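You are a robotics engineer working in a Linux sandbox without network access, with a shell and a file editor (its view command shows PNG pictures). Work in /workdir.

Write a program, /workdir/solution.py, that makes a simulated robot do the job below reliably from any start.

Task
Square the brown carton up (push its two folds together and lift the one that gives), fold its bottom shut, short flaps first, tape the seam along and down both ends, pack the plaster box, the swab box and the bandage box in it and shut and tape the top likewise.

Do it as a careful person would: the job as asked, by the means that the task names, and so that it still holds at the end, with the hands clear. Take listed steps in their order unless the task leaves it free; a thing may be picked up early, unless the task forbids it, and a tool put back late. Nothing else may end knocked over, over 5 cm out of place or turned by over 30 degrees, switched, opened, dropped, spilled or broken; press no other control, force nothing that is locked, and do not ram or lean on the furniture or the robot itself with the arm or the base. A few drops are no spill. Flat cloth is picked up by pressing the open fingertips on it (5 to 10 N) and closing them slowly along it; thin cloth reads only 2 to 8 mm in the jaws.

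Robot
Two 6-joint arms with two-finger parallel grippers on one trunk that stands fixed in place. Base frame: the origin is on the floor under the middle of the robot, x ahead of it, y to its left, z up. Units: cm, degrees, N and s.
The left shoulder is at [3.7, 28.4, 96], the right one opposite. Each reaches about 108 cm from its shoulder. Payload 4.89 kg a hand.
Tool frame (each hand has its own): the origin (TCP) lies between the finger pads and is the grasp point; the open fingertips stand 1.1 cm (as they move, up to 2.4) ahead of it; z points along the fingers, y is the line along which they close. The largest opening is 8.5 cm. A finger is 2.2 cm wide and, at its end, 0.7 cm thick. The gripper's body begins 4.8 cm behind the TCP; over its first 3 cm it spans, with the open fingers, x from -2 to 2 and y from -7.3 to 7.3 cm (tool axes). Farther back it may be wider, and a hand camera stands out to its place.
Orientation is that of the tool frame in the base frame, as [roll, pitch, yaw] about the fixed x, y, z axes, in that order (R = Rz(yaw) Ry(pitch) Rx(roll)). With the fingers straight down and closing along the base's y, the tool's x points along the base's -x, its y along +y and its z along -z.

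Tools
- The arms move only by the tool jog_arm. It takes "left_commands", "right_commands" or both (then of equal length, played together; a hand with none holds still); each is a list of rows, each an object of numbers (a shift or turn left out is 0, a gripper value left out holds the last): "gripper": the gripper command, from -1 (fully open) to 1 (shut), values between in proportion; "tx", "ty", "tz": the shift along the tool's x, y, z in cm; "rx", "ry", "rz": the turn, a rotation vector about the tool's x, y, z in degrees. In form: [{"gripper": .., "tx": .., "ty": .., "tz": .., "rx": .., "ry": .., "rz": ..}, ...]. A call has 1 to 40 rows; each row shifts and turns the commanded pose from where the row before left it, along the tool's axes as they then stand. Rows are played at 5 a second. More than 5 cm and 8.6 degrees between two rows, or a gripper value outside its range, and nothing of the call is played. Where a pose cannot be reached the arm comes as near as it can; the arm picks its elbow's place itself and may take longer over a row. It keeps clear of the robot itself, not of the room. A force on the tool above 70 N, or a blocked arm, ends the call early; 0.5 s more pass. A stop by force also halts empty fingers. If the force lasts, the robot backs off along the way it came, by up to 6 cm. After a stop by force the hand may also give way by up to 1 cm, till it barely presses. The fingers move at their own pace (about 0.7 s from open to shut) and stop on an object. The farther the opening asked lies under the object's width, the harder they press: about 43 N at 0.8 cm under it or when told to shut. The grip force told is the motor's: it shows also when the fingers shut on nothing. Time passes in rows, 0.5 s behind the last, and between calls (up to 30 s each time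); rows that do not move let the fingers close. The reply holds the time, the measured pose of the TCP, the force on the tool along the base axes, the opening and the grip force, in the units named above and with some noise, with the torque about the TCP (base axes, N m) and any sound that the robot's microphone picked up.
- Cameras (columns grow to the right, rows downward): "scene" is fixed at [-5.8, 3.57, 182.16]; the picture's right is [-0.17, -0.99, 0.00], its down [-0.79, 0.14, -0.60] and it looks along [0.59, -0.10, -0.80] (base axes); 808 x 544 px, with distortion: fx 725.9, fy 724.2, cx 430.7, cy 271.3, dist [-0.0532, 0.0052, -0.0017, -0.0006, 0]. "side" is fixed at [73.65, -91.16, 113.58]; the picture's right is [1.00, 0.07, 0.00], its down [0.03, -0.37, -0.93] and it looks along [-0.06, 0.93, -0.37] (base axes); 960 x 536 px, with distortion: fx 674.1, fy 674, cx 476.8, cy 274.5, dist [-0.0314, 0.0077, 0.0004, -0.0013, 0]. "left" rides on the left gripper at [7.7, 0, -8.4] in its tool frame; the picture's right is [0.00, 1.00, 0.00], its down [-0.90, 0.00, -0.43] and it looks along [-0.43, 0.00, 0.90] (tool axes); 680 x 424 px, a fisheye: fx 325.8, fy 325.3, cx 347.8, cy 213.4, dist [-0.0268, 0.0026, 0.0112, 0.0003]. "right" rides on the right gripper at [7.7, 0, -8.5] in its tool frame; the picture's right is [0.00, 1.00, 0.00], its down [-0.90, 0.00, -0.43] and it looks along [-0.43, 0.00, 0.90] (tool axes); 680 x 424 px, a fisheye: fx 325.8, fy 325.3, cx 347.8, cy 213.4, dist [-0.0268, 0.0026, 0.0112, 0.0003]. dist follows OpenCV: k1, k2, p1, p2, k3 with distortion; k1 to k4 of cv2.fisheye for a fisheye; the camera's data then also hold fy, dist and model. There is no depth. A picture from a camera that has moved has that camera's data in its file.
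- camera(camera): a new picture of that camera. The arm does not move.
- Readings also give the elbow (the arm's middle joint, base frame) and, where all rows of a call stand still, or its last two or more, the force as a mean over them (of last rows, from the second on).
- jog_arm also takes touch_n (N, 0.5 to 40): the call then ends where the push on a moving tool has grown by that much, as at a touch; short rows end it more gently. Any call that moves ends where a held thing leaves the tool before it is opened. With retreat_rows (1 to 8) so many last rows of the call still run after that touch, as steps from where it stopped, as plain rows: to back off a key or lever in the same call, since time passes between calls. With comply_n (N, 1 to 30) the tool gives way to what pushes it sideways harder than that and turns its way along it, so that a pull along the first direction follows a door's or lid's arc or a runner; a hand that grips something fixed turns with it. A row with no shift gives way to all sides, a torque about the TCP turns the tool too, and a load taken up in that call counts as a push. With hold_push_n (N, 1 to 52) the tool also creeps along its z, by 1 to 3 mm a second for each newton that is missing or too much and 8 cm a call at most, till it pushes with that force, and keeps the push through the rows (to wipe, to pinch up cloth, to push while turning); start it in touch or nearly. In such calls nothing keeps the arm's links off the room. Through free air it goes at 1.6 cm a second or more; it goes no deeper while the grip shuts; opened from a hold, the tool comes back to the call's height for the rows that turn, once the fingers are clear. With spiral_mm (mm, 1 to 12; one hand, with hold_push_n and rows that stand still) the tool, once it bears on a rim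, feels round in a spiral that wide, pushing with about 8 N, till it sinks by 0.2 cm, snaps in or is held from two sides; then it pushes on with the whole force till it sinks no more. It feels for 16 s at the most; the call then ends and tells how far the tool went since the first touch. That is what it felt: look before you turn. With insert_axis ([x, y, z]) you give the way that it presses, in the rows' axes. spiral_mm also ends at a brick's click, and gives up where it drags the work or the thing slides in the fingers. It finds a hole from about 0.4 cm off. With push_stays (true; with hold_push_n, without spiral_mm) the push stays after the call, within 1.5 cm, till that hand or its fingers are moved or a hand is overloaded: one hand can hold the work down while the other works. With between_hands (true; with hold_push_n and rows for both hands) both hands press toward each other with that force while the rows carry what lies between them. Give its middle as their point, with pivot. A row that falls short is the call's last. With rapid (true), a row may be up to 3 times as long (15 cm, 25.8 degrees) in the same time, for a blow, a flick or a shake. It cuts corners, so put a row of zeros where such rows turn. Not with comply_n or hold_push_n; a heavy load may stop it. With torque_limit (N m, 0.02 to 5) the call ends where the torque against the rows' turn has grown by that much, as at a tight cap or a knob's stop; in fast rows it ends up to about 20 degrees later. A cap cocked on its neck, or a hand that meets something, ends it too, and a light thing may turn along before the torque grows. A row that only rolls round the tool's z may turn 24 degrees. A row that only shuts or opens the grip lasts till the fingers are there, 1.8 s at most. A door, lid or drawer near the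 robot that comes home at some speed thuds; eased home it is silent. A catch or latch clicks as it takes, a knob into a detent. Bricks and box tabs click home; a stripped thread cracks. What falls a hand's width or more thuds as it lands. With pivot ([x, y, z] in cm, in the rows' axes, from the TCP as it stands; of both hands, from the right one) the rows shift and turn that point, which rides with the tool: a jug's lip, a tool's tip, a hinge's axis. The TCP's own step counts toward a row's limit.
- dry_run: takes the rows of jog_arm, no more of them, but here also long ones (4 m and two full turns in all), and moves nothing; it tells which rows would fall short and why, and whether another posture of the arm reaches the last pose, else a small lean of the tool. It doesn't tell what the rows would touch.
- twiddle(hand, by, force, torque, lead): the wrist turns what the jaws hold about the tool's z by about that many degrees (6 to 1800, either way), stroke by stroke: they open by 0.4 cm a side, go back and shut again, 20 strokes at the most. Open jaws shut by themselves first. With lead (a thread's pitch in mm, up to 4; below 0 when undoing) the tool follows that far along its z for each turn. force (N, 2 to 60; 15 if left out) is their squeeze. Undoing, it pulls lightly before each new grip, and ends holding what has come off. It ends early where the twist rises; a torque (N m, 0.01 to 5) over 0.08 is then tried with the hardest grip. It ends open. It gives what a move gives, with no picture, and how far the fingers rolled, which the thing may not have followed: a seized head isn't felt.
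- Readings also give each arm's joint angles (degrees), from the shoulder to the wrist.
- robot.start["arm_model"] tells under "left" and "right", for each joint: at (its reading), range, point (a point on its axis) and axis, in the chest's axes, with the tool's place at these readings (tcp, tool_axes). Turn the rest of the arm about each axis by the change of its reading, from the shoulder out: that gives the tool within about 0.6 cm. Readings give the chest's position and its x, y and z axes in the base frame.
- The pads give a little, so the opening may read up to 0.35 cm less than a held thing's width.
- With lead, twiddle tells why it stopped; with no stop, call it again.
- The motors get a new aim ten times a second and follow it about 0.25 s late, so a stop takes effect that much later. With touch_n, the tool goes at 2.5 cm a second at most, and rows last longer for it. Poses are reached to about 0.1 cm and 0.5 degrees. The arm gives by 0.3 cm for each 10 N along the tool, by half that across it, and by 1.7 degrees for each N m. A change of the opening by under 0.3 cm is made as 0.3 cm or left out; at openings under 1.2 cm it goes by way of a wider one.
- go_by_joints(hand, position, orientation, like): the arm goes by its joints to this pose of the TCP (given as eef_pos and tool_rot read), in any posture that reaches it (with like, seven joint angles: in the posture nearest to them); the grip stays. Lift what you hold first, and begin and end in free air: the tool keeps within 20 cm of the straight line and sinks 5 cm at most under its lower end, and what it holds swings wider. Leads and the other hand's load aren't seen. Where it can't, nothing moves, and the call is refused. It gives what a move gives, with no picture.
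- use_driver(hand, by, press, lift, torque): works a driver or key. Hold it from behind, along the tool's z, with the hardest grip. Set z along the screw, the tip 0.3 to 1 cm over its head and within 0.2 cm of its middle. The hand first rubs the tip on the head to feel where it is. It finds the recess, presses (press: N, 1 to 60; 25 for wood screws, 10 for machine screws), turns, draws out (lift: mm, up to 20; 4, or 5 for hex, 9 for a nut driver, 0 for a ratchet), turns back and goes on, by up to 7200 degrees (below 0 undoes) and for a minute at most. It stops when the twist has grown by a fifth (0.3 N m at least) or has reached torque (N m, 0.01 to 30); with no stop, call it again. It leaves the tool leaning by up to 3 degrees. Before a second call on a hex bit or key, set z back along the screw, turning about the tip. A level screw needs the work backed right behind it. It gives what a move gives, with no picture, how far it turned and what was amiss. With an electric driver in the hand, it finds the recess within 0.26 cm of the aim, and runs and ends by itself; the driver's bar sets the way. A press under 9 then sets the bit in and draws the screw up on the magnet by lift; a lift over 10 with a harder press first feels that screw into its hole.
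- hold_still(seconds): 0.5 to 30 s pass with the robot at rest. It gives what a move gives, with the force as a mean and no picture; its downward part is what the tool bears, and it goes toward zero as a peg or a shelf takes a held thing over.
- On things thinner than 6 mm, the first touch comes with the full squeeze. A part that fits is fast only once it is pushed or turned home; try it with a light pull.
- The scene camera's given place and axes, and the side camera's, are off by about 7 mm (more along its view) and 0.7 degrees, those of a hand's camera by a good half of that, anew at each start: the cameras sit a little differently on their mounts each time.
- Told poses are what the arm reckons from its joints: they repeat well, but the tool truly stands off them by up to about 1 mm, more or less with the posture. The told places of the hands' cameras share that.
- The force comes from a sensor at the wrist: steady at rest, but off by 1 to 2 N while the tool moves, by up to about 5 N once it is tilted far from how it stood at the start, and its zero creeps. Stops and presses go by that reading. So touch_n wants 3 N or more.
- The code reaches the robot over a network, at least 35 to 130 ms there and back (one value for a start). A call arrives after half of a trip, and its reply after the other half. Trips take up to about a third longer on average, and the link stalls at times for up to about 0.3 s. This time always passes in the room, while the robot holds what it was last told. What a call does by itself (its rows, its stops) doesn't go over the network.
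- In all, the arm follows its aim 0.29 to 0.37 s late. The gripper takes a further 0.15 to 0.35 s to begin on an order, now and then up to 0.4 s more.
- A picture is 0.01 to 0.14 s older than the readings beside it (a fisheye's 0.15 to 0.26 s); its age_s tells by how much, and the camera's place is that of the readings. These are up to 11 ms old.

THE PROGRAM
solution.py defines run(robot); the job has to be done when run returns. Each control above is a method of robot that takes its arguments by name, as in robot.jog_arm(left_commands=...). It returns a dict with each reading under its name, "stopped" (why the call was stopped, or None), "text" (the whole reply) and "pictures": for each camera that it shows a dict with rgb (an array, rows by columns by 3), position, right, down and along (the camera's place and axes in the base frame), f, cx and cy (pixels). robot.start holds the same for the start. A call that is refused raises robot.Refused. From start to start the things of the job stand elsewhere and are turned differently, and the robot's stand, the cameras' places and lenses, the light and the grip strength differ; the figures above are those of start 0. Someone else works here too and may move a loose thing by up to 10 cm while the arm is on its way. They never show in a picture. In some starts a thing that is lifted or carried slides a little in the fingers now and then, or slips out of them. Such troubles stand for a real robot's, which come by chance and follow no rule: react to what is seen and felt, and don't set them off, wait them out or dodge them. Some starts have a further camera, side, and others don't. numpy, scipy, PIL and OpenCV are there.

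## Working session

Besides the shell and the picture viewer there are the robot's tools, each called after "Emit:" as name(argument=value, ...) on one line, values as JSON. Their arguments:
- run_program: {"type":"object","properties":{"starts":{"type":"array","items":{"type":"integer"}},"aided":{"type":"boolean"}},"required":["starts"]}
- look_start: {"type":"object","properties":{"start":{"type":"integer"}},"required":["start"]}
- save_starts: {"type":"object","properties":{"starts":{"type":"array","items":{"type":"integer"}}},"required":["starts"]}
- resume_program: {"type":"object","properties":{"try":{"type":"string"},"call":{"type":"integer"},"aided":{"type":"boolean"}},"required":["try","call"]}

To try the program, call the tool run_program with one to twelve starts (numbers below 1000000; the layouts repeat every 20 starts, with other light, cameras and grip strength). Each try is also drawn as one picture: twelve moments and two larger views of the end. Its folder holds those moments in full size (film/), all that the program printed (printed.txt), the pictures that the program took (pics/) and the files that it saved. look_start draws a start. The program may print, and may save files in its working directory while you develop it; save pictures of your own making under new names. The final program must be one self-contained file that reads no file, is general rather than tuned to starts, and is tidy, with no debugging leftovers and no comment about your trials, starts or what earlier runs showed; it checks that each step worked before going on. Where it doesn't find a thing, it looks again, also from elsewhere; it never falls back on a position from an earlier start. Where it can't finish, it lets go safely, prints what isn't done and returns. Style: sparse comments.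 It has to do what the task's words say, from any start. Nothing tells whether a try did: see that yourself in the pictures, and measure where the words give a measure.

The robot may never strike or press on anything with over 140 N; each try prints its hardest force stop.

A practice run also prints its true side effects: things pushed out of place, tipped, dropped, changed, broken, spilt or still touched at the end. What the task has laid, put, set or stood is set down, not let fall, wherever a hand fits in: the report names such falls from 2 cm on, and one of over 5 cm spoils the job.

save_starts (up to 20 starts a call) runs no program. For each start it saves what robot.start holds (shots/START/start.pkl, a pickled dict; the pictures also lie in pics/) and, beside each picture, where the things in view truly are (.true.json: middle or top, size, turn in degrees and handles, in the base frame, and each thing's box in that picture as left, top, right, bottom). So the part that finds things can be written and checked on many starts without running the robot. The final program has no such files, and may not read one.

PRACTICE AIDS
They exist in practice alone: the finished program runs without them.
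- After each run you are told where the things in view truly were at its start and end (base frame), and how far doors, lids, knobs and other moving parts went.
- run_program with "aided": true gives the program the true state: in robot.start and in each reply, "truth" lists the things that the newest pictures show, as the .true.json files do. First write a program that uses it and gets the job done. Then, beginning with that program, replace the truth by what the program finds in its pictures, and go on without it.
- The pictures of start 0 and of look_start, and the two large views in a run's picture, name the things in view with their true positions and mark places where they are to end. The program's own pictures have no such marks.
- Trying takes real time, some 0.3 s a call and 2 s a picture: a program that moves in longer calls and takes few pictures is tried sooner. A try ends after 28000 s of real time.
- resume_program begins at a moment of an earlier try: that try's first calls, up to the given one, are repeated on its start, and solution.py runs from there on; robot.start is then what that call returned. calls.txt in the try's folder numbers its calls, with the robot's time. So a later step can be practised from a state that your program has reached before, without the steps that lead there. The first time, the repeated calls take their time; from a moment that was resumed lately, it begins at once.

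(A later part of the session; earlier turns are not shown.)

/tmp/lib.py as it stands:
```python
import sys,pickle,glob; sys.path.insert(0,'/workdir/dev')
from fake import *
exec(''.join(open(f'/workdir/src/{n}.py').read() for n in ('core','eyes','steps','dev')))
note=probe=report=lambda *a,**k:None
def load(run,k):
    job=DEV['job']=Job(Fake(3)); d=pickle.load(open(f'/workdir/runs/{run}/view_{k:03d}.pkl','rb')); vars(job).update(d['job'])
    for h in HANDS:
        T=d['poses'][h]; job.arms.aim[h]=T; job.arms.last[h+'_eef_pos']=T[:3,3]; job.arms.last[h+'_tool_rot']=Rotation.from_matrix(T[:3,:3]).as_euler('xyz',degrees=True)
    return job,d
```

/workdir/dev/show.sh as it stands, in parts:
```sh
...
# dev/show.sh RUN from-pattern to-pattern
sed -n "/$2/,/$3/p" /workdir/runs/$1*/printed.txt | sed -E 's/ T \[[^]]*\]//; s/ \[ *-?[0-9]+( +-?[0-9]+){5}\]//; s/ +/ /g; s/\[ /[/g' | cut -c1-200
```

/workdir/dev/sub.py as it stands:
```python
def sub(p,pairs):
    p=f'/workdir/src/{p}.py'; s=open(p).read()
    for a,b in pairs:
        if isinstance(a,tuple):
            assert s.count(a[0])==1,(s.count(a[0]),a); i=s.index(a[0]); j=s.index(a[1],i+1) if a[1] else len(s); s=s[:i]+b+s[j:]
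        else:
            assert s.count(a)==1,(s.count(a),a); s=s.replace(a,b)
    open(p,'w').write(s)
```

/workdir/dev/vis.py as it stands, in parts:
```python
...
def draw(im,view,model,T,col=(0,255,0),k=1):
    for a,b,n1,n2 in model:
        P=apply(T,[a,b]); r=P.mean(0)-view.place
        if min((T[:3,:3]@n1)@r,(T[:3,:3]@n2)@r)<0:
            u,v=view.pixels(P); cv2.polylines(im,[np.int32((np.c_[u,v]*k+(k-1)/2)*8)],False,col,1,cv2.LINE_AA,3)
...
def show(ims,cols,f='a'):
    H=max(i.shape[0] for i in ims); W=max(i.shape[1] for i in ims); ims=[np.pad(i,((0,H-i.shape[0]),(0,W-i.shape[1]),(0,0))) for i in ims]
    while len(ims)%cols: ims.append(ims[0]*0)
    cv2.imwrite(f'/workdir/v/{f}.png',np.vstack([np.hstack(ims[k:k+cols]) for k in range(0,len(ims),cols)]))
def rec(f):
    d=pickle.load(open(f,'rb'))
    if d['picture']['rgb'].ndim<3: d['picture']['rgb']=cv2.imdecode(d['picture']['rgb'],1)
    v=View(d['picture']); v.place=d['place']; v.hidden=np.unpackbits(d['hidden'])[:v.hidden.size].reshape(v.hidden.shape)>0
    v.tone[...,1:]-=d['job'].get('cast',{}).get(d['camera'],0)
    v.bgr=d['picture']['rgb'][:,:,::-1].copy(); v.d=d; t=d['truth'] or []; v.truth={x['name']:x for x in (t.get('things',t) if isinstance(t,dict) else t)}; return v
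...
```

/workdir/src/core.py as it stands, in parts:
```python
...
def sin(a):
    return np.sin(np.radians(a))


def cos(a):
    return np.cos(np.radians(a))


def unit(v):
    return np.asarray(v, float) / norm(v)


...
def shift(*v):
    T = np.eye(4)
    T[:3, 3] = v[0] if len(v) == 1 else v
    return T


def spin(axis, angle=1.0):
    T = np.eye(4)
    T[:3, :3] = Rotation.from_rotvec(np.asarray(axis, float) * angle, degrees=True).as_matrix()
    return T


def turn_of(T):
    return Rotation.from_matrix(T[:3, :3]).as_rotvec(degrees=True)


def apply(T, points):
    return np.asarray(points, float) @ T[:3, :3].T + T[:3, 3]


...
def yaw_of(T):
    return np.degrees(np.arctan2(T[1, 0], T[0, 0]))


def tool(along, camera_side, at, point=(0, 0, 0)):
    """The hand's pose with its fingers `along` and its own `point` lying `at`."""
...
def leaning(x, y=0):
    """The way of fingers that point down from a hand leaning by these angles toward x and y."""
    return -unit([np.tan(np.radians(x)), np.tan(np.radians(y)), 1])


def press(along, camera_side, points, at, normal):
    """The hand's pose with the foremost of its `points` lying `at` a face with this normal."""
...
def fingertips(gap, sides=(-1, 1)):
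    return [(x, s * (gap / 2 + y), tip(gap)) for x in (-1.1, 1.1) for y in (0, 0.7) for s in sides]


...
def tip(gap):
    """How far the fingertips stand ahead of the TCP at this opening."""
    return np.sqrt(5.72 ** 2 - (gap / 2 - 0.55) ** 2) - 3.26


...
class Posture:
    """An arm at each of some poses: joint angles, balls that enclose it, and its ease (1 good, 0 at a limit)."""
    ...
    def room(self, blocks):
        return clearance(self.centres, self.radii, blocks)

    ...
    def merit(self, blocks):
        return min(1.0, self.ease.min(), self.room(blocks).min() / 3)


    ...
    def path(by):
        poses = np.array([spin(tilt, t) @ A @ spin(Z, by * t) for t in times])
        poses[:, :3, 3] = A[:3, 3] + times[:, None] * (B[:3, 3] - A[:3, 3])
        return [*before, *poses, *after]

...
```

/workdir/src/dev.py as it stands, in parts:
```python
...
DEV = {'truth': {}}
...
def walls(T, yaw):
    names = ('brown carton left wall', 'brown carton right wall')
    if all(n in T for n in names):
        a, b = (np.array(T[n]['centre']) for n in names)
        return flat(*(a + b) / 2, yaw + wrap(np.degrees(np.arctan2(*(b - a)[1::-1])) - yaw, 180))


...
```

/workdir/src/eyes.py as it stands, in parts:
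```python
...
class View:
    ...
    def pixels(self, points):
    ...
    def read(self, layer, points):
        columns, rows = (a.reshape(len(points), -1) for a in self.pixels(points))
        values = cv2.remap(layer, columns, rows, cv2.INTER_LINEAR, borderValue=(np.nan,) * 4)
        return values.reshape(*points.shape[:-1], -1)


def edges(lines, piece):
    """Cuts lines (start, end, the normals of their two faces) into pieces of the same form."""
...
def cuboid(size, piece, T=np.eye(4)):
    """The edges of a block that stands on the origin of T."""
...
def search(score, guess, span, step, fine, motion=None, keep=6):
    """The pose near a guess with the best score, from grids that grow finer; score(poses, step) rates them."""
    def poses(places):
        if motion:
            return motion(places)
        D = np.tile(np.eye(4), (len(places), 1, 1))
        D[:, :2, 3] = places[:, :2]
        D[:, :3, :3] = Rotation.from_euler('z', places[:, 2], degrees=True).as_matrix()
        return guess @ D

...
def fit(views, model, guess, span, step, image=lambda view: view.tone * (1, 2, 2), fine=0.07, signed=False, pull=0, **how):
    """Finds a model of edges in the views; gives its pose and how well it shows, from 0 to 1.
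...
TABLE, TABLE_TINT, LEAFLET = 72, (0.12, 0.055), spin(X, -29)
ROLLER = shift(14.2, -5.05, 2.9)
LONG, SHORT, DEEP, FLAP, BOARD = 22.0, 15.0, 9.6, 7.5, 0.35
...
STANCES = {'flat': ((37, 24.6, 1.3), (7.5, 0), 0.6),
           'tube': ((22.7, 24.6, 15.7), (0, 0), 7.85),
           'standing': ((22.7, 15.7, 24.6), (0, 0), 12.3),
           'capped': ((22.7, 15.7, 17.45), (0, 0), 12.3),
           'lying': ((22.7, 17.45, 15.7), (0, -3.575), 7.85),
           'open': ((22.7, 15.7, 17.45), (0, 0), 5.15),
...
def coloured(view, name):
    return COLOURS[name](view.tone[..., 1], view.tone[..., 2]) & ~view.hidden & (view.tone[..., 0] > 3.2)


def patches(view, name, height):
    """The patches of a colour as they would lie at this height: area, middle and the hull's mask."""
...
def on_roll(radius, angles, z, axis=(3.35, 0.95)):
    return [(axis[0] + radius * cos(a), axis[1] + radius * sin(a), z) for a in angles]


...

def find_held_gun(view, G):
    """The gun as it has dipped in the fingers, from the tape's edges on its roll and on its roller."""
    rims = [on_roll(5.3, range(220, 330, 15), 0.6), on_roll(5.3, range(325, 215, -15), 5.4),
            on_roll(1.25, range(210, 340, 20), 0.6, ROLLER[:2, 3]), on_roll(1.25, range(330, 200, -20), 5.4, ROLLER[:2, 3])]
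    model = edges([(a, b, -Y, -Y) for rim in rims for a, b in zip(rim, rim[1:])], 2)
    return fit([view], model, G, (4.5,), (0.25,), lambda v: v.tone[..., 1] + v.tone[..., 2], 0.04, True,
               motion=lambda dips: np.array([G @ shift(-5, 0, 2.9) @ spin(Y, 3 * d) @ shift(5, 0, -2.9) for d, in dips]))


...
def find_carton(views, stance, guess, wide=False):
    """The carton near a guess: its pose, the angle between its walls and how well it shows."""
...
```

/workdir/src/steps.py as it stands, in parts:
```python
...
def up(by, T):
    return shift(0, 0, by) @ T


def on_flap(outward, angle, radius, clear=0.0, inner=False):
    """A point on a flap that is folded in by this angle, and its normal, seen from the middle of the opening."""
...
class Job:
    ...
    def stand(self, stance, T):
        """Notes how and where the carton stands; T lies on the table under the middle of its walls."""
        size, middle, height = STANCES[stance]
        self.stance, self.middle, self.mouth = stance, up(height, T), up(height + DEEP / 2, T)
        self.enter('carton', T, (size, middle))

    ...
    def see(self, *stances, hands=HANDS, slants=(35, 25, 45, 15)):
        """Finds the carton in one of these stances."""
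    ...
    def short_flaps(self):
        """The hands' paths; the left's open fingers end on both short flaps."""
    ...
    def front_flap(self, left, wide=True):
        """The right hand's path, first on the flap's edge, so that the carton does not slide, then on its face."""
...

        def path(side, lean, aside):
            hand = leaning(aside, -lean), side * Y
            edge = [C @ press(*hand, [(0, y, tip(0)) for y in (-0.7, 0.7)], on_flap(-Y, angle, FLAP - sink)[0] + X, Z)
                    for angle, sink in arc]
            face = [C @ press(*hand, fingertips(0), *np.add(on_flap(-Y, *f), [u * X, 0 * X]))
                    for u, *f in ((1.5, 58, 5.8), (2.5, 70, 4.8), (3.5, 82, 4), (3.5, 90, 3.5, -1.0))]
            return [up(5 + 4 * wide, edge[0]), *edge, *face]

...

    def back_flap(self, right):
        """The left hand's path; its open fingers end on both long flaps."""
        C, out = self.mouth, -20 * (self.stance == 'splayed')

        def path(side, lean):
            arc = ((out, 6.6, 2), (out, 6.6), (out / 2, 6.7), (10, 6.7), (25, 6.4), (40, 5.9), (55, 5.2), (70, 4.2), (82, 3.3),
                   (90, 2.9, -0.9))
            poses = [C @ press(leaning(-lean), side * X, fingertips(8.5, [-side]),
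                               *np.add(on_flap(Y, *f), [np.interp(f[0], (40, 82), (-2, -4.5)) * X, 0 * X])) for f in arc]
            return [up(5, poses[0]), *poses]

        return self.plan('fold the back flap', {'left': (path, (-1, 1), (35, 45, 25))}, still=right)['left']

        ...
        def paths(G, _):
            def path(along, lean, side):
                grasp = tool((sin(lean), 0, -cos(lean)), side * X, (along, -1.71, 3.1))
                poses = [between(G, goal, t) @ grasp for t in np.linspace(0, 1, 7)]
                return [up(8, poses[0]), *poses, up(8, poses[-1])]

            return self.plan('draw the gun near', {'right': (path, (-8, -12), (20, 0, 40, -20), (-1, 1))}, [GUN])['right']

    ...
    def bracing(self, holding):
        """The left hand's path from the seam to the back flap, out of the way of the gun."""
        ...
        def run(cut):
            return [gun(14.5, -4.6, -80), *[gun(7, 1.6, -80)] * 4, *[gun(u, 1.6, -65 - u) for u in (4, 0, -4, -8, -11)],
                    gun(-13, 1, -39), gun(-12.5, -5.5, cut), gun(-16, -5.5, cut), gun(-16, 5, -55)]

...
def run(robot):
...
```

View /workdir/v/a.png

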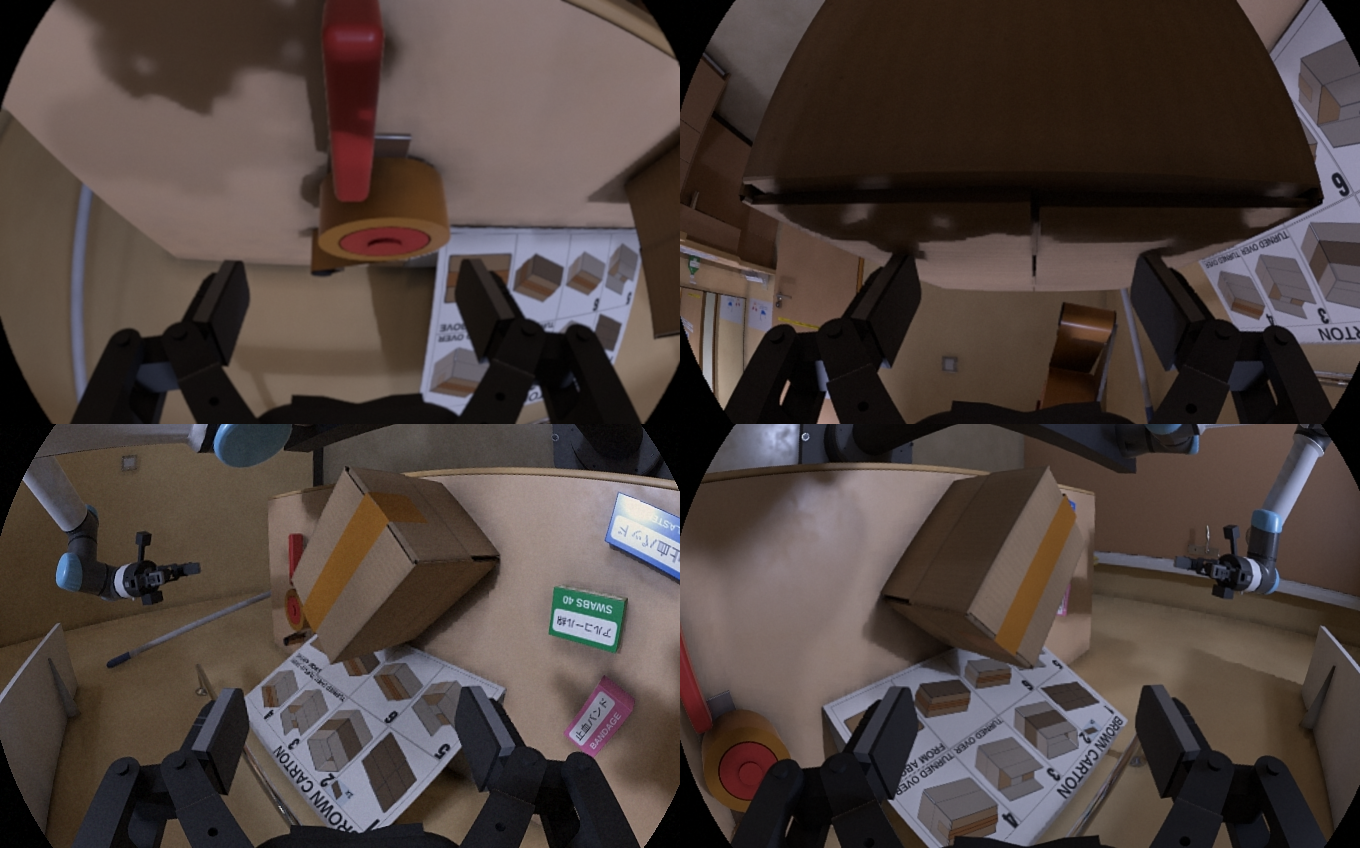

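```bash
cd /workdir && grep -h HELD runs/05[357]_start*/log.txt | awk '{printf "%s/%s ", $2, $3}'; echo; cat > /tmp/ts.py <<'E'
exec(open('dev/vis.py').read())
import re
rows=[]
for log in sorted(glob.glob('runs/05[357]_start*/log.txt')):
    L=open(log).read().split('\n')
    for i,l in enumerate(L):
        if l.startswith('TAPE'):
            k=int(re.search(r'#(\d+)',L[i-1]).group(1)); run=log[:-8]
            vs=[rec(f'{run}/view_{j:03d}.pkl') for j in (k-1,k)]
            st=re.search(r"\('(\w+)'",L[i-1]).group(1); J=vs[1].d['job']
            guess=J['middle'].copy(); guess[2,3]=J['table'][2,3]
            T,_,s=find_carton(vs,st,guess)
            C=shift(0,0,STANCES[st][2]+DEEP/2)@T
            for side in (-1,1):
                for v in vs:
                    layer=v.layer(v.tone,1)
                    P=apply(C,[[[(side*11.35,w,z) for w in ws] for ws in ((-1.4,-0.5,0.5,1.4),(-4.4,-3.5,3.5,4.4))] for z in np.linspace(-1.1,-4.1,5)])
                    c=unit(v.place-P[0,0,0])@C[:3,0]*side
                    if c>0.2:
                        t=v.read(layer,P).mean(2)
                        if np.isfinite(t).all(): rows.append((run[-3:],k,side,c,t[:,0],t[:,1]))
pickle.dump(rows,open('/tmp/walls.pkl','wb'))
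E
python3 /tmp/ts.py; cat > /tmp/ts2.py <<'E'
import pickle,numpy as np
np.set_printoptions(precision=2,suppress=True,linewidth=200)
R=pickle.load(open('/tmp/walls.pkl','rb'))
good=[r for r in R if ((r[4]-r[5])@(1,2,0)).min()>0.08]; bad=[r for r in R if ((r[4]-r[5])@(1,2,0)).max()<0.08]
print(len(R),len(good),len(bad))
G=np.vstack([r[4]-r[5] for r in good]); B=np.vstack([r[4]-r[5] for r in bad])
print('good',G.mean(0),G.std(0),G.min(0)); print('bad',B.mean(0),B.std(0),B.max(0))
for w in ((1,2,0),(1,2,1),(0,1,1),(0,2,1),(.5,2,.5),(0,2,0),(0,3,.5),(1,3,0)): print(w,np.percentile(G@w,(0,1,5,50)),np.percentile(B@w,(50,95,100)))
for r in sorted(good,key=lambda r:((r[4]-r[5])@(1,2,0)).min())[:8]: print(r[:3],round(r[3],2),(r[4]-r[5]).mean(0),r[5].mean(0))
E
python3 /tmp/ts2.py
```

```text
1.3/0.63 1.4/0.72 -0.0/0.68 12.9/0.62 0.4/0.68 3.3/0.67 1.4/0.65 0.8/0.63 0.6/0.68 0.7/0.61 0.5/0.64 -0.2/0.68 0.4/0.7 2.0/0.62 2.0/0.62 1.8/0.63 1.1/0.67 1.4/0.67 -0.1/0.66 -1.7/0.65 0.8/0.57 1.0/0.63 4.5/0.58 4.0/0.63 3.9/0.55 3.7/0.58 1.3/0.64 1.8/0.65 0.6/0.67 1.3/0.67 0.1/0.56 0.4/0.62 1.3/0.65 0.5/0.66 2.0/0.56 1.8/0.61 2.5/0.63 3.6/0.59 1.2/0.57 0.4/0.65 3.5/0.68 -0.2/0.67 -0.2/0.67 0.5/0.58 0.7/0.48 0.9/0.57 1.0/0.6 1.0/0.57 6.7/0.73 3.1/0.72 0.0/0.1 1.0/0.62 0.8/0.65 0.9/0.67 0.8/0.62 1.3/0.64 0.6/0.67 0.9/0.7 1.7/0.73 0.0/0.66 0.4/0.71 
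134 119 14
good [-0.05  0.14  0.2 ] [0.08 0.03 0.1 ] [-0.35 -0.01 -0.16]
bad [ 0.02 -0.   -0.  ] [0.02 0.01 0.01] [0.05 0.01 0.01]
(1, 2, 0) [0.1  0.13 0.16 0.25] [0.01 0.04 0.05]
(1, 2, 1) [0.12 0.18 0.3  0.44] [0.01 0.03 0.04]
(0, 1, 1) [-0.17  0.08  0.16  0.34] [-0.    0.01  0.02]
(0, 2, 1) [-0.19  0.13  0.26  0.49] [-0.01  0.02  0.03]
(0.5, 2, 0.5) [0.05 0.14 0.25 0.37] [0.   0.02 0.02]
(0, 2, 0) [-0.02  0.11  0.19  0.29] [-0.    0.02  0.03]
(0, 3, 0.5) [-0.11  0.18  0.33  0.54] [-0.01  0.03  0.04]
(1, 3, 0) [0.18 0.21 0.32 0.39] [0.01 0.04 0.05]
('263', 25, 1) 0.21 [0.   0.07 0.04] [3.92 0.21 0.17]
('263', 36, -1) 0.47 [-0.29  0.21  0.45] [4.24 0.18 0.13]
('263', 25, -1) 0.47 [-0.3   0.21  0.46] [4.16 0.18 0.13]
('263', 36, 1) 0.21 [-0.01  0.07  0.05] [3.9  0.21 0.17]
('263', 23, -1) 0.43 [-0.26  0.2   0.43] [4.18 0.18 0.12]
('263', 34, -1) 0.43 [-0.23  0.19  0.39] [4.23 0.18 0.12]
('263', 77, -1) 0.49 [-0.24  0.2   0.42] [4.17 0.21 0.16]
('263', 75, -1) 0.45 [-0.2   0.19  0.38] [4.26 0.2  0.15]
```

```bash
cd /workdir && cat > /tmp/h.py <<'E'
exec(open('dev/vis.py').read())
GRASP = tool((sin(41), 0, -cos(41)), -X, (-4.7, -1.71, 2.85))
v=rec('runs/057_start264/view_016.pkl'); hand=v.d['poses']['right']; G=hand@inv(GRASP)
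rims = [on_roll(5.3, range(220, 330, 15), 0.6), on_roll(5.3, range(325, 215, -15), 5.4), on_roll(1.25, range(210, 340, 20), 0.6, ROLLER[:2, 3]), on_roll(1.25, range(330, 200, -20), 5.4, ROLLER[:2, 3])]
model = edges([(a, b, -Y, -Y) for rim in rims for a, b in zip(rim, rim[1:])], 2)
im=v.bgr.copy(); draw(im,v,model,G,(0,255,0))
for span in (4.5,12):
    T,s=fit([v], model, G, (span,), (0.25,), lambda v: v.tone[..., 1] + v.tone[..., 2], 0.04, True, motion=lambda dips: np.array([G @ shift(-5, 0, 2.9) @ spin(Y, 3 * d) @ shift(5, 0, -2.9) for d, in dips]))
    print(turn_of(inv(G)@T),s)
draw(im,v,model,T,(255,255,0))
show([cv2.resize(im[230:,240:520],None,fx=2.5,fy=2.5)],1)
E
python3 /tmp/h.py; grep -n "" runs/057_start277/log.txt | grep -A7 -B3 DROPPED | cut -c1-220
```

```text
[-0.  0.  0.] 0.1046936313311259
[-0.   15.66 -0.  ] 0.4783206515842014
65:SEE #33 bandage box at [-36.6  -0.3] 128  0.76 
66:SEE #34 bandage box at [-36.6  -0.2] 127  0.8 
67:[gripped] t=437.6   | l [-29.37  19.68   3.39] F [-0.7 -0.2  3.5] g 5.08 | r [15.34 -3.83 36.43] F [ 0.9  0.6 -0.1] g 8.53
68:[DROPPED] t=442.8 stopped in row 12 (left hand): the held thing left the tool; the commanded pose is now the measured one thud | l [-13.63  10.31  23.51] F [-0.2  0.1  0. ] g 4.29 | r [15.35 -3.84 36.41] F [1.2 0.8 0.
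69:SEE #36 carton at [ -5.1 -18.4] 5  [('splayed', 0.62)] splayed 90 
70:PACKED
71:SEE #37 bandage box at [-21.9  -7.7] 77  0.8 
72:SEE #38 bandage box at [-22.   -7.7] 78  0.81 
73:[gripped] t=467.0   | l [-15.07  14.26   3.58] F [-0.3  0.2  0.5] g 5.08 | r [15.47 -3.83 36.43] F [1.  0.5 0.3] g 8.53
74:[set 3.25] t=484.6 stopped in row 3 (left hand): the force on the tool changed by as much as was asked; the commanded pose now lies on the row's line, as far along as the tool got  | l [ 2.22 -0.05  7.48] F [-0.3  0.3
75:SEE #40 carton at [ -4.8 -18.5] 5  [('splayed', 0.59)] splayed 90 
```

View /workdir/v/a.png

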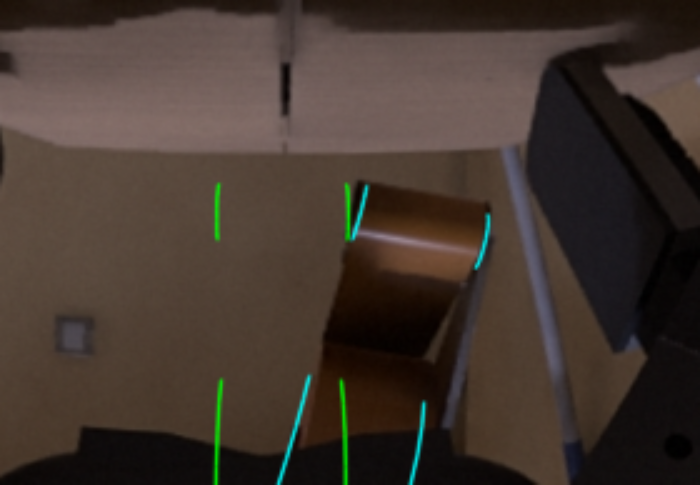

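```bash
cd /workdir && cat >> /tmp/lib.py <<'E'
import itertools
def why(job,names_only=None):
    old=Job.plan
    def plan(self,what,paths,but=('carton',),more=(),still=None,load=None,**k):
        if names_only is None or names_only in what:
            blocks=self.blocks(*but)+list(more)
            names=['beam','mast','table','wall','shelf','rail','leaflet']+[n for n in self.loose if n not in but for _ in self.loose[n]]+['more']*len(more)
            for hand,(path,*ch) in paths.items():
                R=[]
                for how in itertools.product(*ch):
                    p=Posture(hand,path(*how),(load or self.arms.load).get(hand,())); R.append((p.merit(blocks),how,p))
                for m,how,p in sorted(R,key=lambda r:-r[0])[:DEV.get('top',1)]:
                    kk=p.ease.argmin(); rooms=[p.room([b]) for b in blocks]; j=int(np.argmin([r.min() for r in rooms]))
                    print(f'   {what} {hand} merit {m:.2f} {how} ease {p.ease[kk]:.2f}@{kk}/{len(p.ease)} q={p.q[kk].round().astype(int)} room {rooms[j].min():.1f} {names[j]}@{rooms[j].argmin()}')
        k['least']=-9
        r=old(self,what,paths,but,more,still,load,**k); print('  ->',what,round(self.merits[-1],2),self.picks); return r
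    job.plan=plan.__get__(job)
E
cat > /tmp/w.py <<'E'
exec(open('/tmp/lib.py').read())
job,d=load('057_start263',62); why(job); DEV['top']=3
print(job.table[:3,3],yaw_of(job.table),job.edge)
l=job.short_flaps()['left'][-1]; r=job.front_flap(l,True)
print(Posture('right',r).q.round()[[0,1,2,3,5,8,-1]]); print(Posture('right',r).ease.round(2))
job.stand('shut',job.places['carton']); job.bracing(job.back_flap(r[-1])[-1])
E
python3 /tmp/w.py
```

```text
[ 54.63 -23.13  71.97] -89.74999999999999 29.599999999999994
   fold the short flaps left merit 1.00 (1, 0) ease 4.73@0/11 q=[-47  19  99 118  90 -89] room 12.9 leaflet@9
   fold the short flaps left merit 1.00 (1, 10) ease 4.61@0/11 q=[-43  18 101 119  80 -93] room 11.4 leaflet@9
   fold the short flaps left merit 1.00 (1, 20) ease 4.01@9/11 q=[-40  37  92 127  70 -96] room 9.8 leaflet@9
   fold the short flaps right merit 1.00 (1, 25, 15) ease 2.15@0/11 q=[ -12    6  116  108   65 -152] room 4.2 leaflet@1
   fold the short flaps right merit 1.00 (1, 25, 25) ease 1.59@0/11 q=[ -16    3  122  115   58 -158] room 5.1 leaflet@1
   fold the short flaps right merit 1.00 (-1, 35, 15) ease 3.19@6/11 q=[ -9  13 124 115  59  26] room 4.4 rail@1
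  -> fold the short flaps 1.0 {'left': (1, 20), 'right': (-1, 45, 25)}
   fold the front flap right merit -0.06 (-1, 35, 25) ease -0.06@0/15 q=[-46 -47 146  74  58 -90] room 1.6 mast@0
   fold the front flap right merit -0.06 (1, 35, 25) ease -0.06@0/15 q=[-46 -47 146  74  58  90] room 1.6 mast@0
   fold the front flap right merit -0.48 (-1, 45, 25) ease -0.48@1/15 q=[ -60  -48  161   78   55 -106] room 2.4 mast@0
  -> fold the front flap -0.06 {'right': (-1, 35, 25), 'left': None}
[[-46. -47. 146.  74.  58. -90.]
 [-46. -39. 158.  94.  58. -90.]
 [-41. -37. 156.  96.  56. -85.]
 [-36. -35. 154. 100.  54. -79.]
 [-31. -32. 152. 106.  52. -73.]
 [-23. -24. 152. 119.  51. -63.]
 [-22.  -2. 153. 143.  51. -62.]]
[-0.06 -0.06  0.06  0.19  0.28  0.37  0.44  0.54  0.66  0.77  0.88  0.89  1.01  1.08  1.05]
   fold the back flap left merit 1.00 (-1, 35) ease 3.76@0/11 q=[-45  20 115 170  89  -1] room 11.1 beam@10
   fold the back flap left merit 1.00 (-1, 45) ease 3.35@0/11 q=[-45  22 120 187  89  -1] room 7.1 beam@10
   fold the back flap left merit 1.00 (-1, 25) ease 4.22@10/11 q=[-51  31 113 169  92   4] room 12.8 beam@10
  -> fold the back flap 1.0 {'left': (-1, 35), 'right': None}
   hold the carton from behind left merit 1.00 ((-30, 35), -5, 30) ease 2.80@4/14 q=[-30  24 121 164  52 -72] room 12.1 table@5
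   hold the carton from behind left merit 1.00 ((-30, 35), -5, 15) ease 2.80@4/14 q=[-30  23 121 164  52 -91] room 12.8 leaflet@5
   hold the carton from behind left merit 1.00 ((-30, 35), -5, 0) ease 2.80@4/14 q=[ -30   23  121  164   52 -108] room 11.8 leaflet@5
   hold the carton from behind right merit 0.05 (-48,) ease 0.05@5/14 q=[  4 -27 155 178  72 138] room 1.0 mast@10
   hold the carton from behind right merit -0.44 (-39,) ease 0.05@5/14 q=[  4 -27 155 178  72 138] room -1.3 mast@12
  -> hold the carton from behind 0.05 {'left': ((-30, 40), -5, 30), 'right': (-48,)}
```

```bash
cd /workdir && cat > /tmp/e.py <<'E'
exec(open('dev/sub.py').read())
sub('steps',[(("        def path(side, lean, aside):\n            hand = leaning(aside, -lean)","    def back_flap"),'''        def path(side, lean, aside, first):
            def hand(angle):
                return leaning(aside, -np.interp(angle, (-55, 15), (lean + first, lean))), side * Y

            edge = [C @ press(*hand(angle), [(0, y, tip(0)) for y in (-0.7, 0.7)], on_flap(-Y, angle, FLAP - sink)[0] + X, Z)
                    for angle, sink in arc]
            face = [C @ press(*hand(f[0]), fingertips(0), *np.add(on_flap(-Y, *f), [u * X, 0 * X]))
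                    for u, *f in ((1.5, 58, 5.8), (2.5, 70, 4.8), (3.5, 82, 4), (3.5, 90, 3.5, -1.0))]
            return [up(5 + 4 * wide, edge[0]), *edge, *face]

        return self.plan('fold the front flap', {'right': (path, (-1, 1), (35, 45), (10, 25, 0), (0, -12))}, still=left)['right']

''')])
sub('eyes',[("(1, 2, 0)\n                shows","(1, 3, 0)\n                shows"),("fit([view], model, G, (4.5,), (0.25,)","fit([view], model, G, (8,), (0.25,)")])
E
python3 /tmp/e.py; python3 /tmp/w.py | grep -A7 "front flap right" | head -16
```

```text
   fold the front flap right merit 0.41 (-1, 35, 25, -12) ease 0.41@2/15 q=[-32 -30 152 103  61 -75] room 7.8 mast@0
   fold the front flap right merit 0.41 (1, 35, 25, -12) ease 0.41@2/15 q=[-32 -30 152 103  61 105] room 7.8 mast@0
   fold the front flap right merit -0.06 (-1, 35, 25, 0) ease -0.06@0/15 q=[-46 -47 146  74  58 -90] room 1.6 mast@0
  -> fold the front flap 0.41 {'right': (-1, 35, 25, -12), 'left': None}
[[-32. -38. 141.  84.  64. -76.]
 [-32. -29. 153. 105.  64. -76.]
 [-32. -30. 152. 103.  61. -75.]
 [-31. -31. 151. 104.  57. -73.]
 [-28. -30. 151. 107.  54. -70.]
 [-23. -24. 152. 119.  51. -63.]
```

```bash
cd /workdir && cat > /tmp/g.py <<'E'
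exec(open('dev/vis.py').read())
for run in sorted(glob.glob('runs/048_start*')+glob.glob('runs/052_start*')):
    fs=sorted(glob.glob(run+'/view_*.pkl'))
    for f in fs[::-1][:3]:
        d=pickle.load(open(f,'rb')); t=d['truth'] or []; T={x['name']:x for x in (t.get('things',t) if isinstance(t,dict) else t)}
        if 'red tape gun' in T:
            g=T['red tape gun']; L=d['job']['table']
            print(run[5:],f[-7:-4],apply(inv(L),g['centre']),{k:v for k,v in g.items() if k not in('name','box','centre','size')}); break
E
python3 /tmp/g.py | cut -c1-330; cat src/t8.py
```

```text
048_start103 059 [33.41 -4.28  2.92] {'yaw': -9.0, 'tilt': 0, 'foot_top_z': [72.0, 77.8], 'handles': [[40.8, -57.0, 74.9]]}
048_start83 027 [33.47 -4.31  2.95] {'yaw': -9.0, 'tilt': 0, 'foot_top_z': [72.0, 77.8], 'handles': [[40.8, -57.0, 74.9]]}
048_start93 016 [ 25.59 -14.82   2.94] {'yaw': 16.0, 'tilt': 0, 'foot_top_z': [72.0, 77.8], 'handles': [[80.0, -35.4, 74.9]]}
052_start106 021 [ 13.75 -20.39   7.72] {'yaw': -167.0, 'tilt': 90, 'foot_top_z': [67.4, 92.0], 'handles': [[88.1, -16.2, 85.3]]}


plain_carry = Job.carry


def carry(job, hand, goal):
    arms = job.arms
    if abs(yaw_of(job.table) + 90) < 10 or job.held[hand][0] != GUN:
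        return plain_carry(job, hand, goal)
    seed = int(abs(job.arms.robot.start['pictures']['scene']['position'][0]) * 100 + .5)
    k = 11 + seed % 7
    arms.settle(hand)
    path = arms.route(arms.aim, {hand: goal}, job.blocks())[1][hand]
    arms.move({hand: path[:k]}, step=4, turn=8.3)
    G = arms.pose(hand) @ inv(GRASP)
    arms.move({hand: path[k]}, gap=8.5, rest=10)
    job.held.pop(hand); arms.holding.clear(); arms.load[hand] = ()
    T = truth(job.view('scene').reply)
    job.places[GUN] = job.level(shift(G[:3, 3]))
    for attempt in range(2):
        T.update(truth(job.look({hand: up(3, job.places[GUN])[:3, 3]}, 32, (10, 0, 20, -10), attempt)[0].reply))
    g = T.get('red tape gun', {})
    print('k', k, 'tilt', round(np.degrees(np.arccos(G[2, 2]))), 'from', apply(inv(job.table), G[:3, 3]).round(), 'to',
          g and apply(inv(job.table), g['centre']).round(1), g.get('tilt'))
    raise SystemExit


Job.carry = carry
first_run = run


def run(robot):
    try:
        first_run(robot)
    except SystemExit:
        pass
```

```bash
cd /workdir && cat > /tmp/g.py <<'E'
exec(open('dev/vis.py').read())
ims=[]
for run in [f'runs/048_start{k}' for k in (80,81,82,86,90,91,96)]+[f'runs/052_start{k}' for k in (100,101,106,110)]:
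    fs=sorted(glob.glob(run+'/view_*.pkl')); v=rec(fs[-1]); im=cv2.resize(v.bgr[:330,110:590],None,fx=.75,fy=.75,interpolation=cv2.INTER_AREA)
    cv2.putText(im,run[5:],(3,14),0,.5,(0,255,0),1); ims.append(im)
    print(run,[l for l in open(run+'/printed.txt').read().split('\n') if l][-1:], [n for n in v.truth if 'gun' in n])
show(ims,4)
E
python3 /tmp/g.py | cut -c1-200
```

```text
runs/048_start80 ['k 8 tilt 46 from [ 24. -12.  18.] to {} None'] []
runs/048_start81 ['k 8 tilt 46 from [25. -8. 18.] to {} None'] []
runs/048_start82 ['k 8 tilt 46 from [ 25. -11.  19.] to {} None'] []
runs/048_start86 ['k 8 tilt 46 from [25. -9. 18.] to {} None'] []
runs/048_start90 ['k 8 tilt 46 from [26. -9. 18.] to {} None'] []
runs/048_start91 ['k 8 tilt 46 from [24. -8. 19.] to {} None'] []
runs/048_start96 ['k 8 tilt 46 from [ 26. -10.  18.] to {} None'] []
runs/052_start100 ['k 14 tilt 87 from [ 11. -17.  32.] to {} None'] []
runs/052_start101 ['k 15 tilt 91 from [  9. -13.  34.] to {} None'] []
runs/052_start106 ['k 11 tilt 70 from [ 18. -12.  26.] to [ 13.7 -20.4   7.7] 90'] []
runs/052_start110 ['k 12 tilt 77 from [ 17. -15.  28.] to {} None'] []
```

View /workdir/v/a.png

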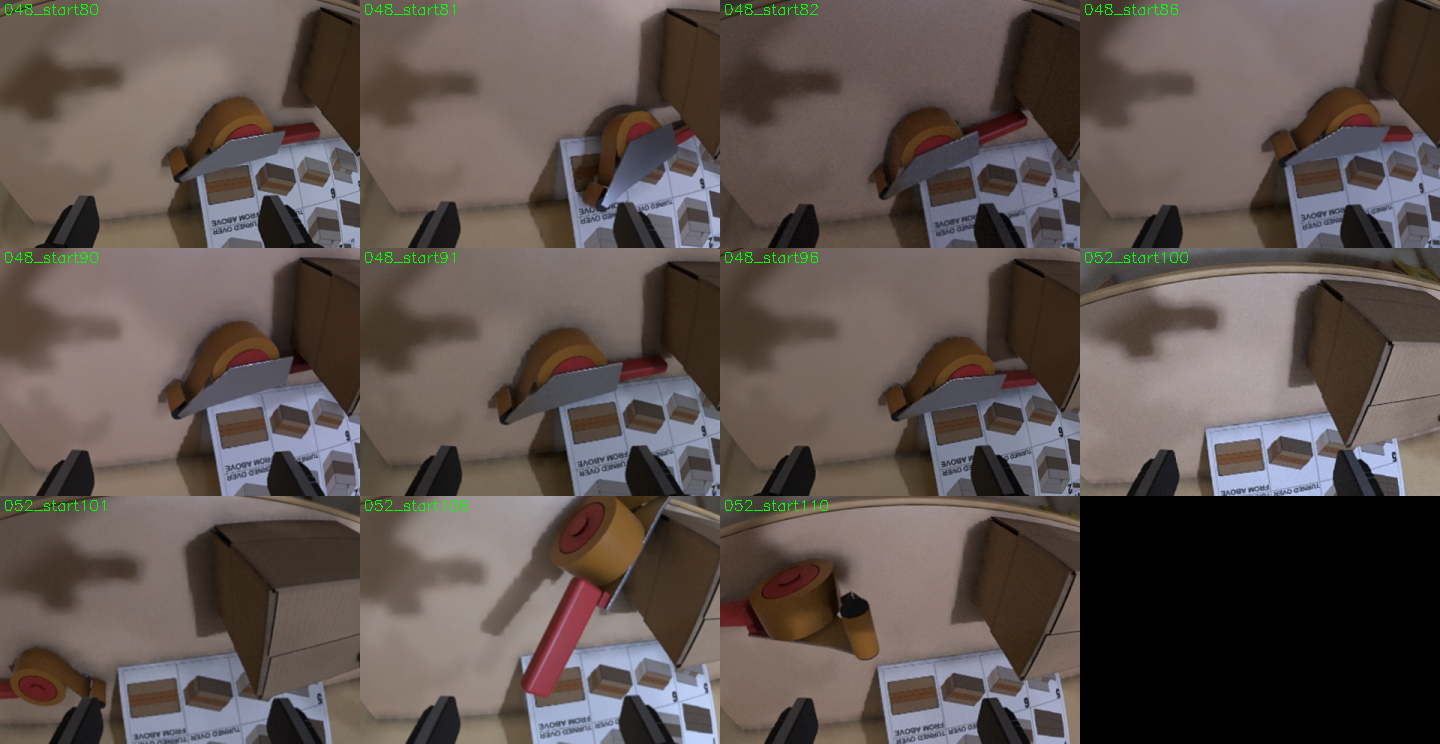

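```bash
cd /workdir
cat > /tmp/tg.py <<'E'
def find_fallen_gun(views, height, allowed):
    """The tape gun in any attitude, from the colours of those of its faces that two or more views see."""
    around = [(cos(a), sin(a), 0) for a in range(0, 360, 40)]
    rings = lambda radius, z, normal=None: [(np.add((3.35, 0.95, z), radius * np.array(d)), d if normal is None else normal) for d in around]
    parts = (('shiny red', 3, [((a, -1.71, 2.85) + n * (0, 1.1, 1.45), n) for a in range(-14, -4, 2) for n in (Y, Z, -Y, -Z)]),
             ('red', 1, rings(2.6, 5.6, Z) + rings(2.6, 0.6, -Z)[1:4]),
             ('orange', 2, rings(4.5, 5.4, Z) + rings(4.5, 0.6, -Z)[1:4] + rings(5.3, 1.5) + rings(5.3, 4.5)),
             ('orange', 1, [((*ROLLER[:2, 3], z), (0, 0, 0)) for z in (1.5, 3, 4.5)]))
    layers = {}

    def score(poses, step):
        total = 0
        for name, weight, faces in parts:
            points, normals = np.float32(faces).transpose(1, 0, 2)[:, None] @ np.float32(poses[:, :3, :3].transpose(0, 2, 1))
            points += poses[:, None, :3, 3]
            hits, seen = 0, 0
            for view in views:
                if (view, name, step) not in layers:
                    layers[view, name, step] = view.layer(coloured(view, name), 3 * step)
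                ray = view.place - points
                facing = np.where(normals.any(-1), np.maximum((ray * normals).sum(-1) / norm(ray, axis=-1), 0), 1)
                hits = hits + (np.nan_to_num(view.read(layers[view, name, step], points)[..., 0], nan=0.3) * facing).sum(1)
                seen = seen + facing.sum(1)
            total = total + weight * (hits + 0.15) / (seen + 0.5) / 7
        return total

    def motion(places):
        G = np.tile(np.eye(4), (len(places), 1, 1))
        G[:, :3, :3] = Rotation.from_euler('xyz', places[:, 3:] + (0, 20, 0), degrees=True).as_matrix()
        G[:, :3, 3] = middle + places[:, :3] - G[:, :3, :3] @ (-3, 0, 2.9)
        return G

    seen = [(area, middle) for area, middle, _ in patches(views[-1], 'red', height + 6) if area > 6 and allowed(middle)]
    if not seen:
        return None, 0
    middle = max(seen, key=lambda s: s[0])[1]
    return search(score, None, (7.5, 7.5, 2.5, 180, 20, 180), (2.5, 2.5, 2.5, 45, 20, 20), 0.35, motion, 8)
E
cat > /tmp/g.py <<'E'
exec(open('dev/vis.py').read()); exec(open('/tmp/tg.py').read())
M=np.vstack([cuboid((12.6,2.2,2.9),3,shift(-8.8,-1.71,1.4)),*[edges([(a,b,n,n) for a,b in zip(r,r[1:]) for n in (Z,-Z)],3) for r in [on_roll(5.3,range(0,361,20),z) for z in (.6,5.4)]+[on_roll(1.25,range(0,361,60),z,ROLLER[:2,3]) for z in (.6,5.4)]]])
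ims=[]
for run in [f'runs/048_start{k}' for k in (80,81,82,90)]+[f'runs/052_start{k}' for k in (101,106,110)]:
    vs=[rec(f) for f in sorted(glob.glob(run+'/view_*.pkl'))[-2:]]; L=vs[0].d['job']['table']; t=time.time()
    G,s=find_fallen_gun(vs,L[2,3],lambda p:abs(apply(inv(L),p)[0]-25)<40 and -35<apply(inv(L),p)[1]<18)
    print(run,round(s,2),G is not None and ((inv(L)@G)[:3,3],Rotation.from_matrix((inv(L)@G)[:3,:3]).as_euler('xyz',degrees=True).round()),round(time.time()-t,1))
    for v in vs:
        im=v.bgr.copy()
        if G is not None: draw(im,v,M,G); c,r=[int(a) for a in v.pixels(G[:3,3])]
        else: c,r=340,200
        im=np.pad(im,((150,150),(150,150),(0,0)))[r+40:r+260,c:c+300]; cv2.putText(im,run[9:],(3,14),0,.5,(0,255,0),1); ims.append(im)
show(ims,4)
E
python3 /tmp/g.py | cut -c1-200
```

```text
runs/048_start80 0.91 (array([ 8.63, -3.36,  3.26]), array([174.,   0.,   3.])) 4.2
runs/048_start81 0.66 (array([6.07, 4.57, 0.5 ]), array([158.,  40., 100.])) 4.3
runs/048_start82 0.87 (array([14.96, -4.17,  4.78]), array([180.,  -5.,  12.])) 4.3
runs/048_start90 0.68 (array([12.09, -6.36,  4.34]), array([180.,  -2.,   0.])) 4.1
runs/052_start101 0.9 (array([40.18, -0.42, -1.21]), array([  0.,   5., 176.])) 4.2
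runs/052_start106 0.86 (array([ 13.27, -20.95,   2.73]), array([  73.,   42., -128.])) 4.0
runs/052_start110 0.9 (array([ 33.41, -16.78,   4.84]), array([ -90.,  -20., -175.])) 4.1
```

View /workdir/v/a.png

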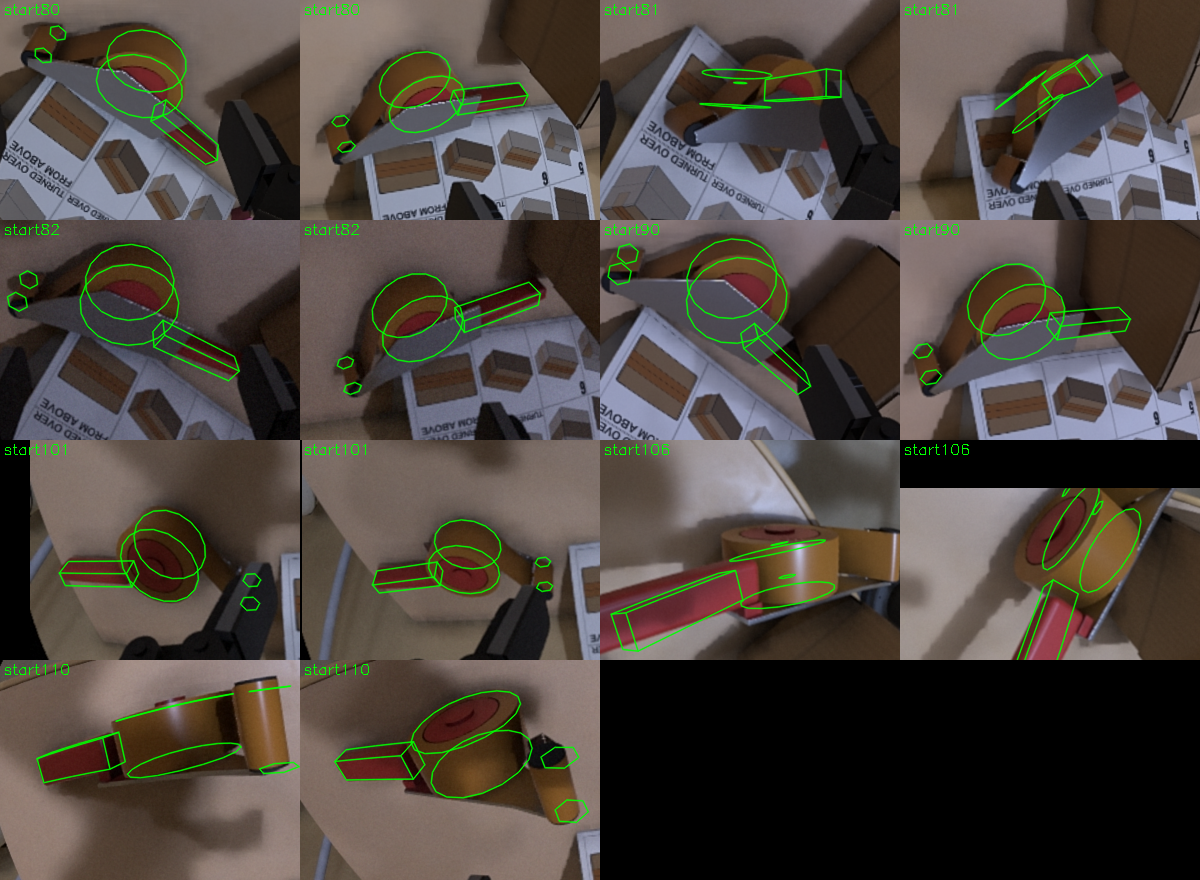

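```bash
cd /workdir && cat > /tmp/e.py <<'E'
exec(open('dev/sub.py').read())
sub('eyes',[("ROLLER = shift(14.2, -5.05, 2.9)","ROLLER, HANDLE = shift(14.2, -5.05, 2.9), shift(0, -1.71, 2.85)"),
("def find_held_gun(view, G):",'''def find_fallen_gun(views, height, allowed):
    """The tape gun however it lies, from views from several sides, and how well the colours of its faces fit."""
    def ring(radius, z, normal=None, angles=range(0, 360, 40)):
        return [(p, (cos(a), sin(a), 0) if normal is None else normal) for a, p in zip(angles, on_roll(radius, angles, z))]

    parts = (('shiny red', 3, [(apply(HANDLE, a * X + n * (0, 1.1, 1.45)), n) for a in range(-14, -4, 2) for n in (Y, Z, -Y, -Z)]),
             ('red', 1, ring(2.6, 5.6, Z) + ring(2.6, 0.6, -Z, (40, 80, 120))),
             ('orange', 2, ring(4.5, 5.4, Z) + ring(4.5, 0.6, -Z, (40, 80, 120)) + ring(5.3, 1.5) + ring(5.3, 4.5)),
             ('orange', 1, [(apply(ROLLER, 1.25 * n + z * Z), n) for n in (X, Y, -Y) for z in (-1.5, 1.5)]))
    layers = {(view, name): view.layer(coloured(view, name), 2) for view in views for name, _, _ in parts}

    def score(poses, _=None):
        total = 0
        for name, weight, faces in parts:
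            points, normals = np.float32(faces).transpose(1, 0, 2)[:, None] @ np.float32(poses[:, :3, :3].transpose(0, 2, 1))
            points += poses[:, None, :3, 3]
            hits, seen = 0.15, 0.5
            for view in views:
                facing = np.maximum(((view.place - points) * normals).sum(-1) / norm(view.place - points, axis=-1), 0)
                hits += (np.nan_to_num(view.read(layers[view, name], points)[..., 0], nan=0.3) * facing).sum(1)
                seen += facing.sum(1)
            total += weight * hits / seen / 7
        return total

    def poses(start, places):
        D = np.tile(np.eye(4), (len(places), 1, 1))
        D[:, :3, :3], D[:, :3, 3] = Rotation.from_euler('xyz', places[:, 3:], degrees=True).as_matrix(), places[:, :3]
        return start @ D @ shift(3, 0, -2.9)

    seen = [(area, middle) for view in views for area, middle, _ in patches(view, 'red', height + 6) if area > 6 and allowed(middle)]
    if not seen:
        return None, 0
    start = shift(max(seen, key=lambda s: s[0])[1])
    G, _ = search(score, start, (7.5, 7.5, 2.5, 180, 40, 180), (2.5, 2.5, 2.5, 45, 20, 20), 0.7, partial(poses, start), 8)
    rims = [(a, b, n, n) for z, n in ((0.6, -Z), (5.6, Z)) for rim in [on_roll(3.7, range(0, 361, 30), z)] for a, b in zip(rim, rim[1:])]
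    model = np.vstack([cuboid((11, 2.2, 2.9), 2.2, HANDLE @ shift(-9.6, 0, -1.45)), edges(rims, 2)])
    G, _ = fit(views, model, G, (1.6,) * 3 + (8,) * 3, (0.8,) * 3 + (4,) * 3, lambda v: v.tone[..., 1] - v.tone[..., 2] / 2, 0.2,
               motion=partial(poses, G @ shift(-3, 0, 2.9)), keep=2)
    return G, score(G[None])[0]


def find_held_gun(view, G):''')])
E
python3 /tmp/e.py; sed -i 's#; exec(open(./tmp/tg.py.).read())##' /tmp/g.py; sed -i 's#^    print(run,round(s,2)#    print([round(find_gun([v],L[2,3],lambda p:True)[1],2) for v in vs],end=" "); print(run,round(s,2)#' /tmp/g.py; python3 /tmp/g.py | sed 's/np.float32//g' | cut -c1-200
```

```text
[np.float64(0.33), np.float64(0.33)] runs/048_start80 0.87 (array([ 8.6 , -3.31,  3.35]), array([-178.,   -1.,    4.])) 8.3
[0, np.float64(0.33)] runs/048_start81 0.58 (array([ 4.23, -2.77,  6.27]), array([-144.,  -16.,    2.])) 8.4
[np.float64(0.33), np.float64(0.42)] runs/048_start82 0.69 (array([14.87, -4.6 ,  5.37]), array([-176.,   -2.,   23.])) 8.1
[0, np.float64(0.18)] runs/048_start90 0.56 (array([12.35, -6.97,  5.62]), array([179.,   6.,  11.])) 7.3
[np.float64(1.0), np.float64(1.0)] runs/052_start101 0.87 (array([39.28, -1.07, -0.24]), array([ -4.,   0., 176.])) 7.5
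[np.float64(0.17), np.float64(0.34)] runs/052_start106 0.75 (array([ 12.91, -20.85,   3.99]), array([  47.,   45., -145.])) 7.7
[0, np.float64(0.33)] runs/052_start110 0.83 (array([ 33.35, -16.87,   5.36]), array([ -91.,  -22., -174.])) 7.6
```

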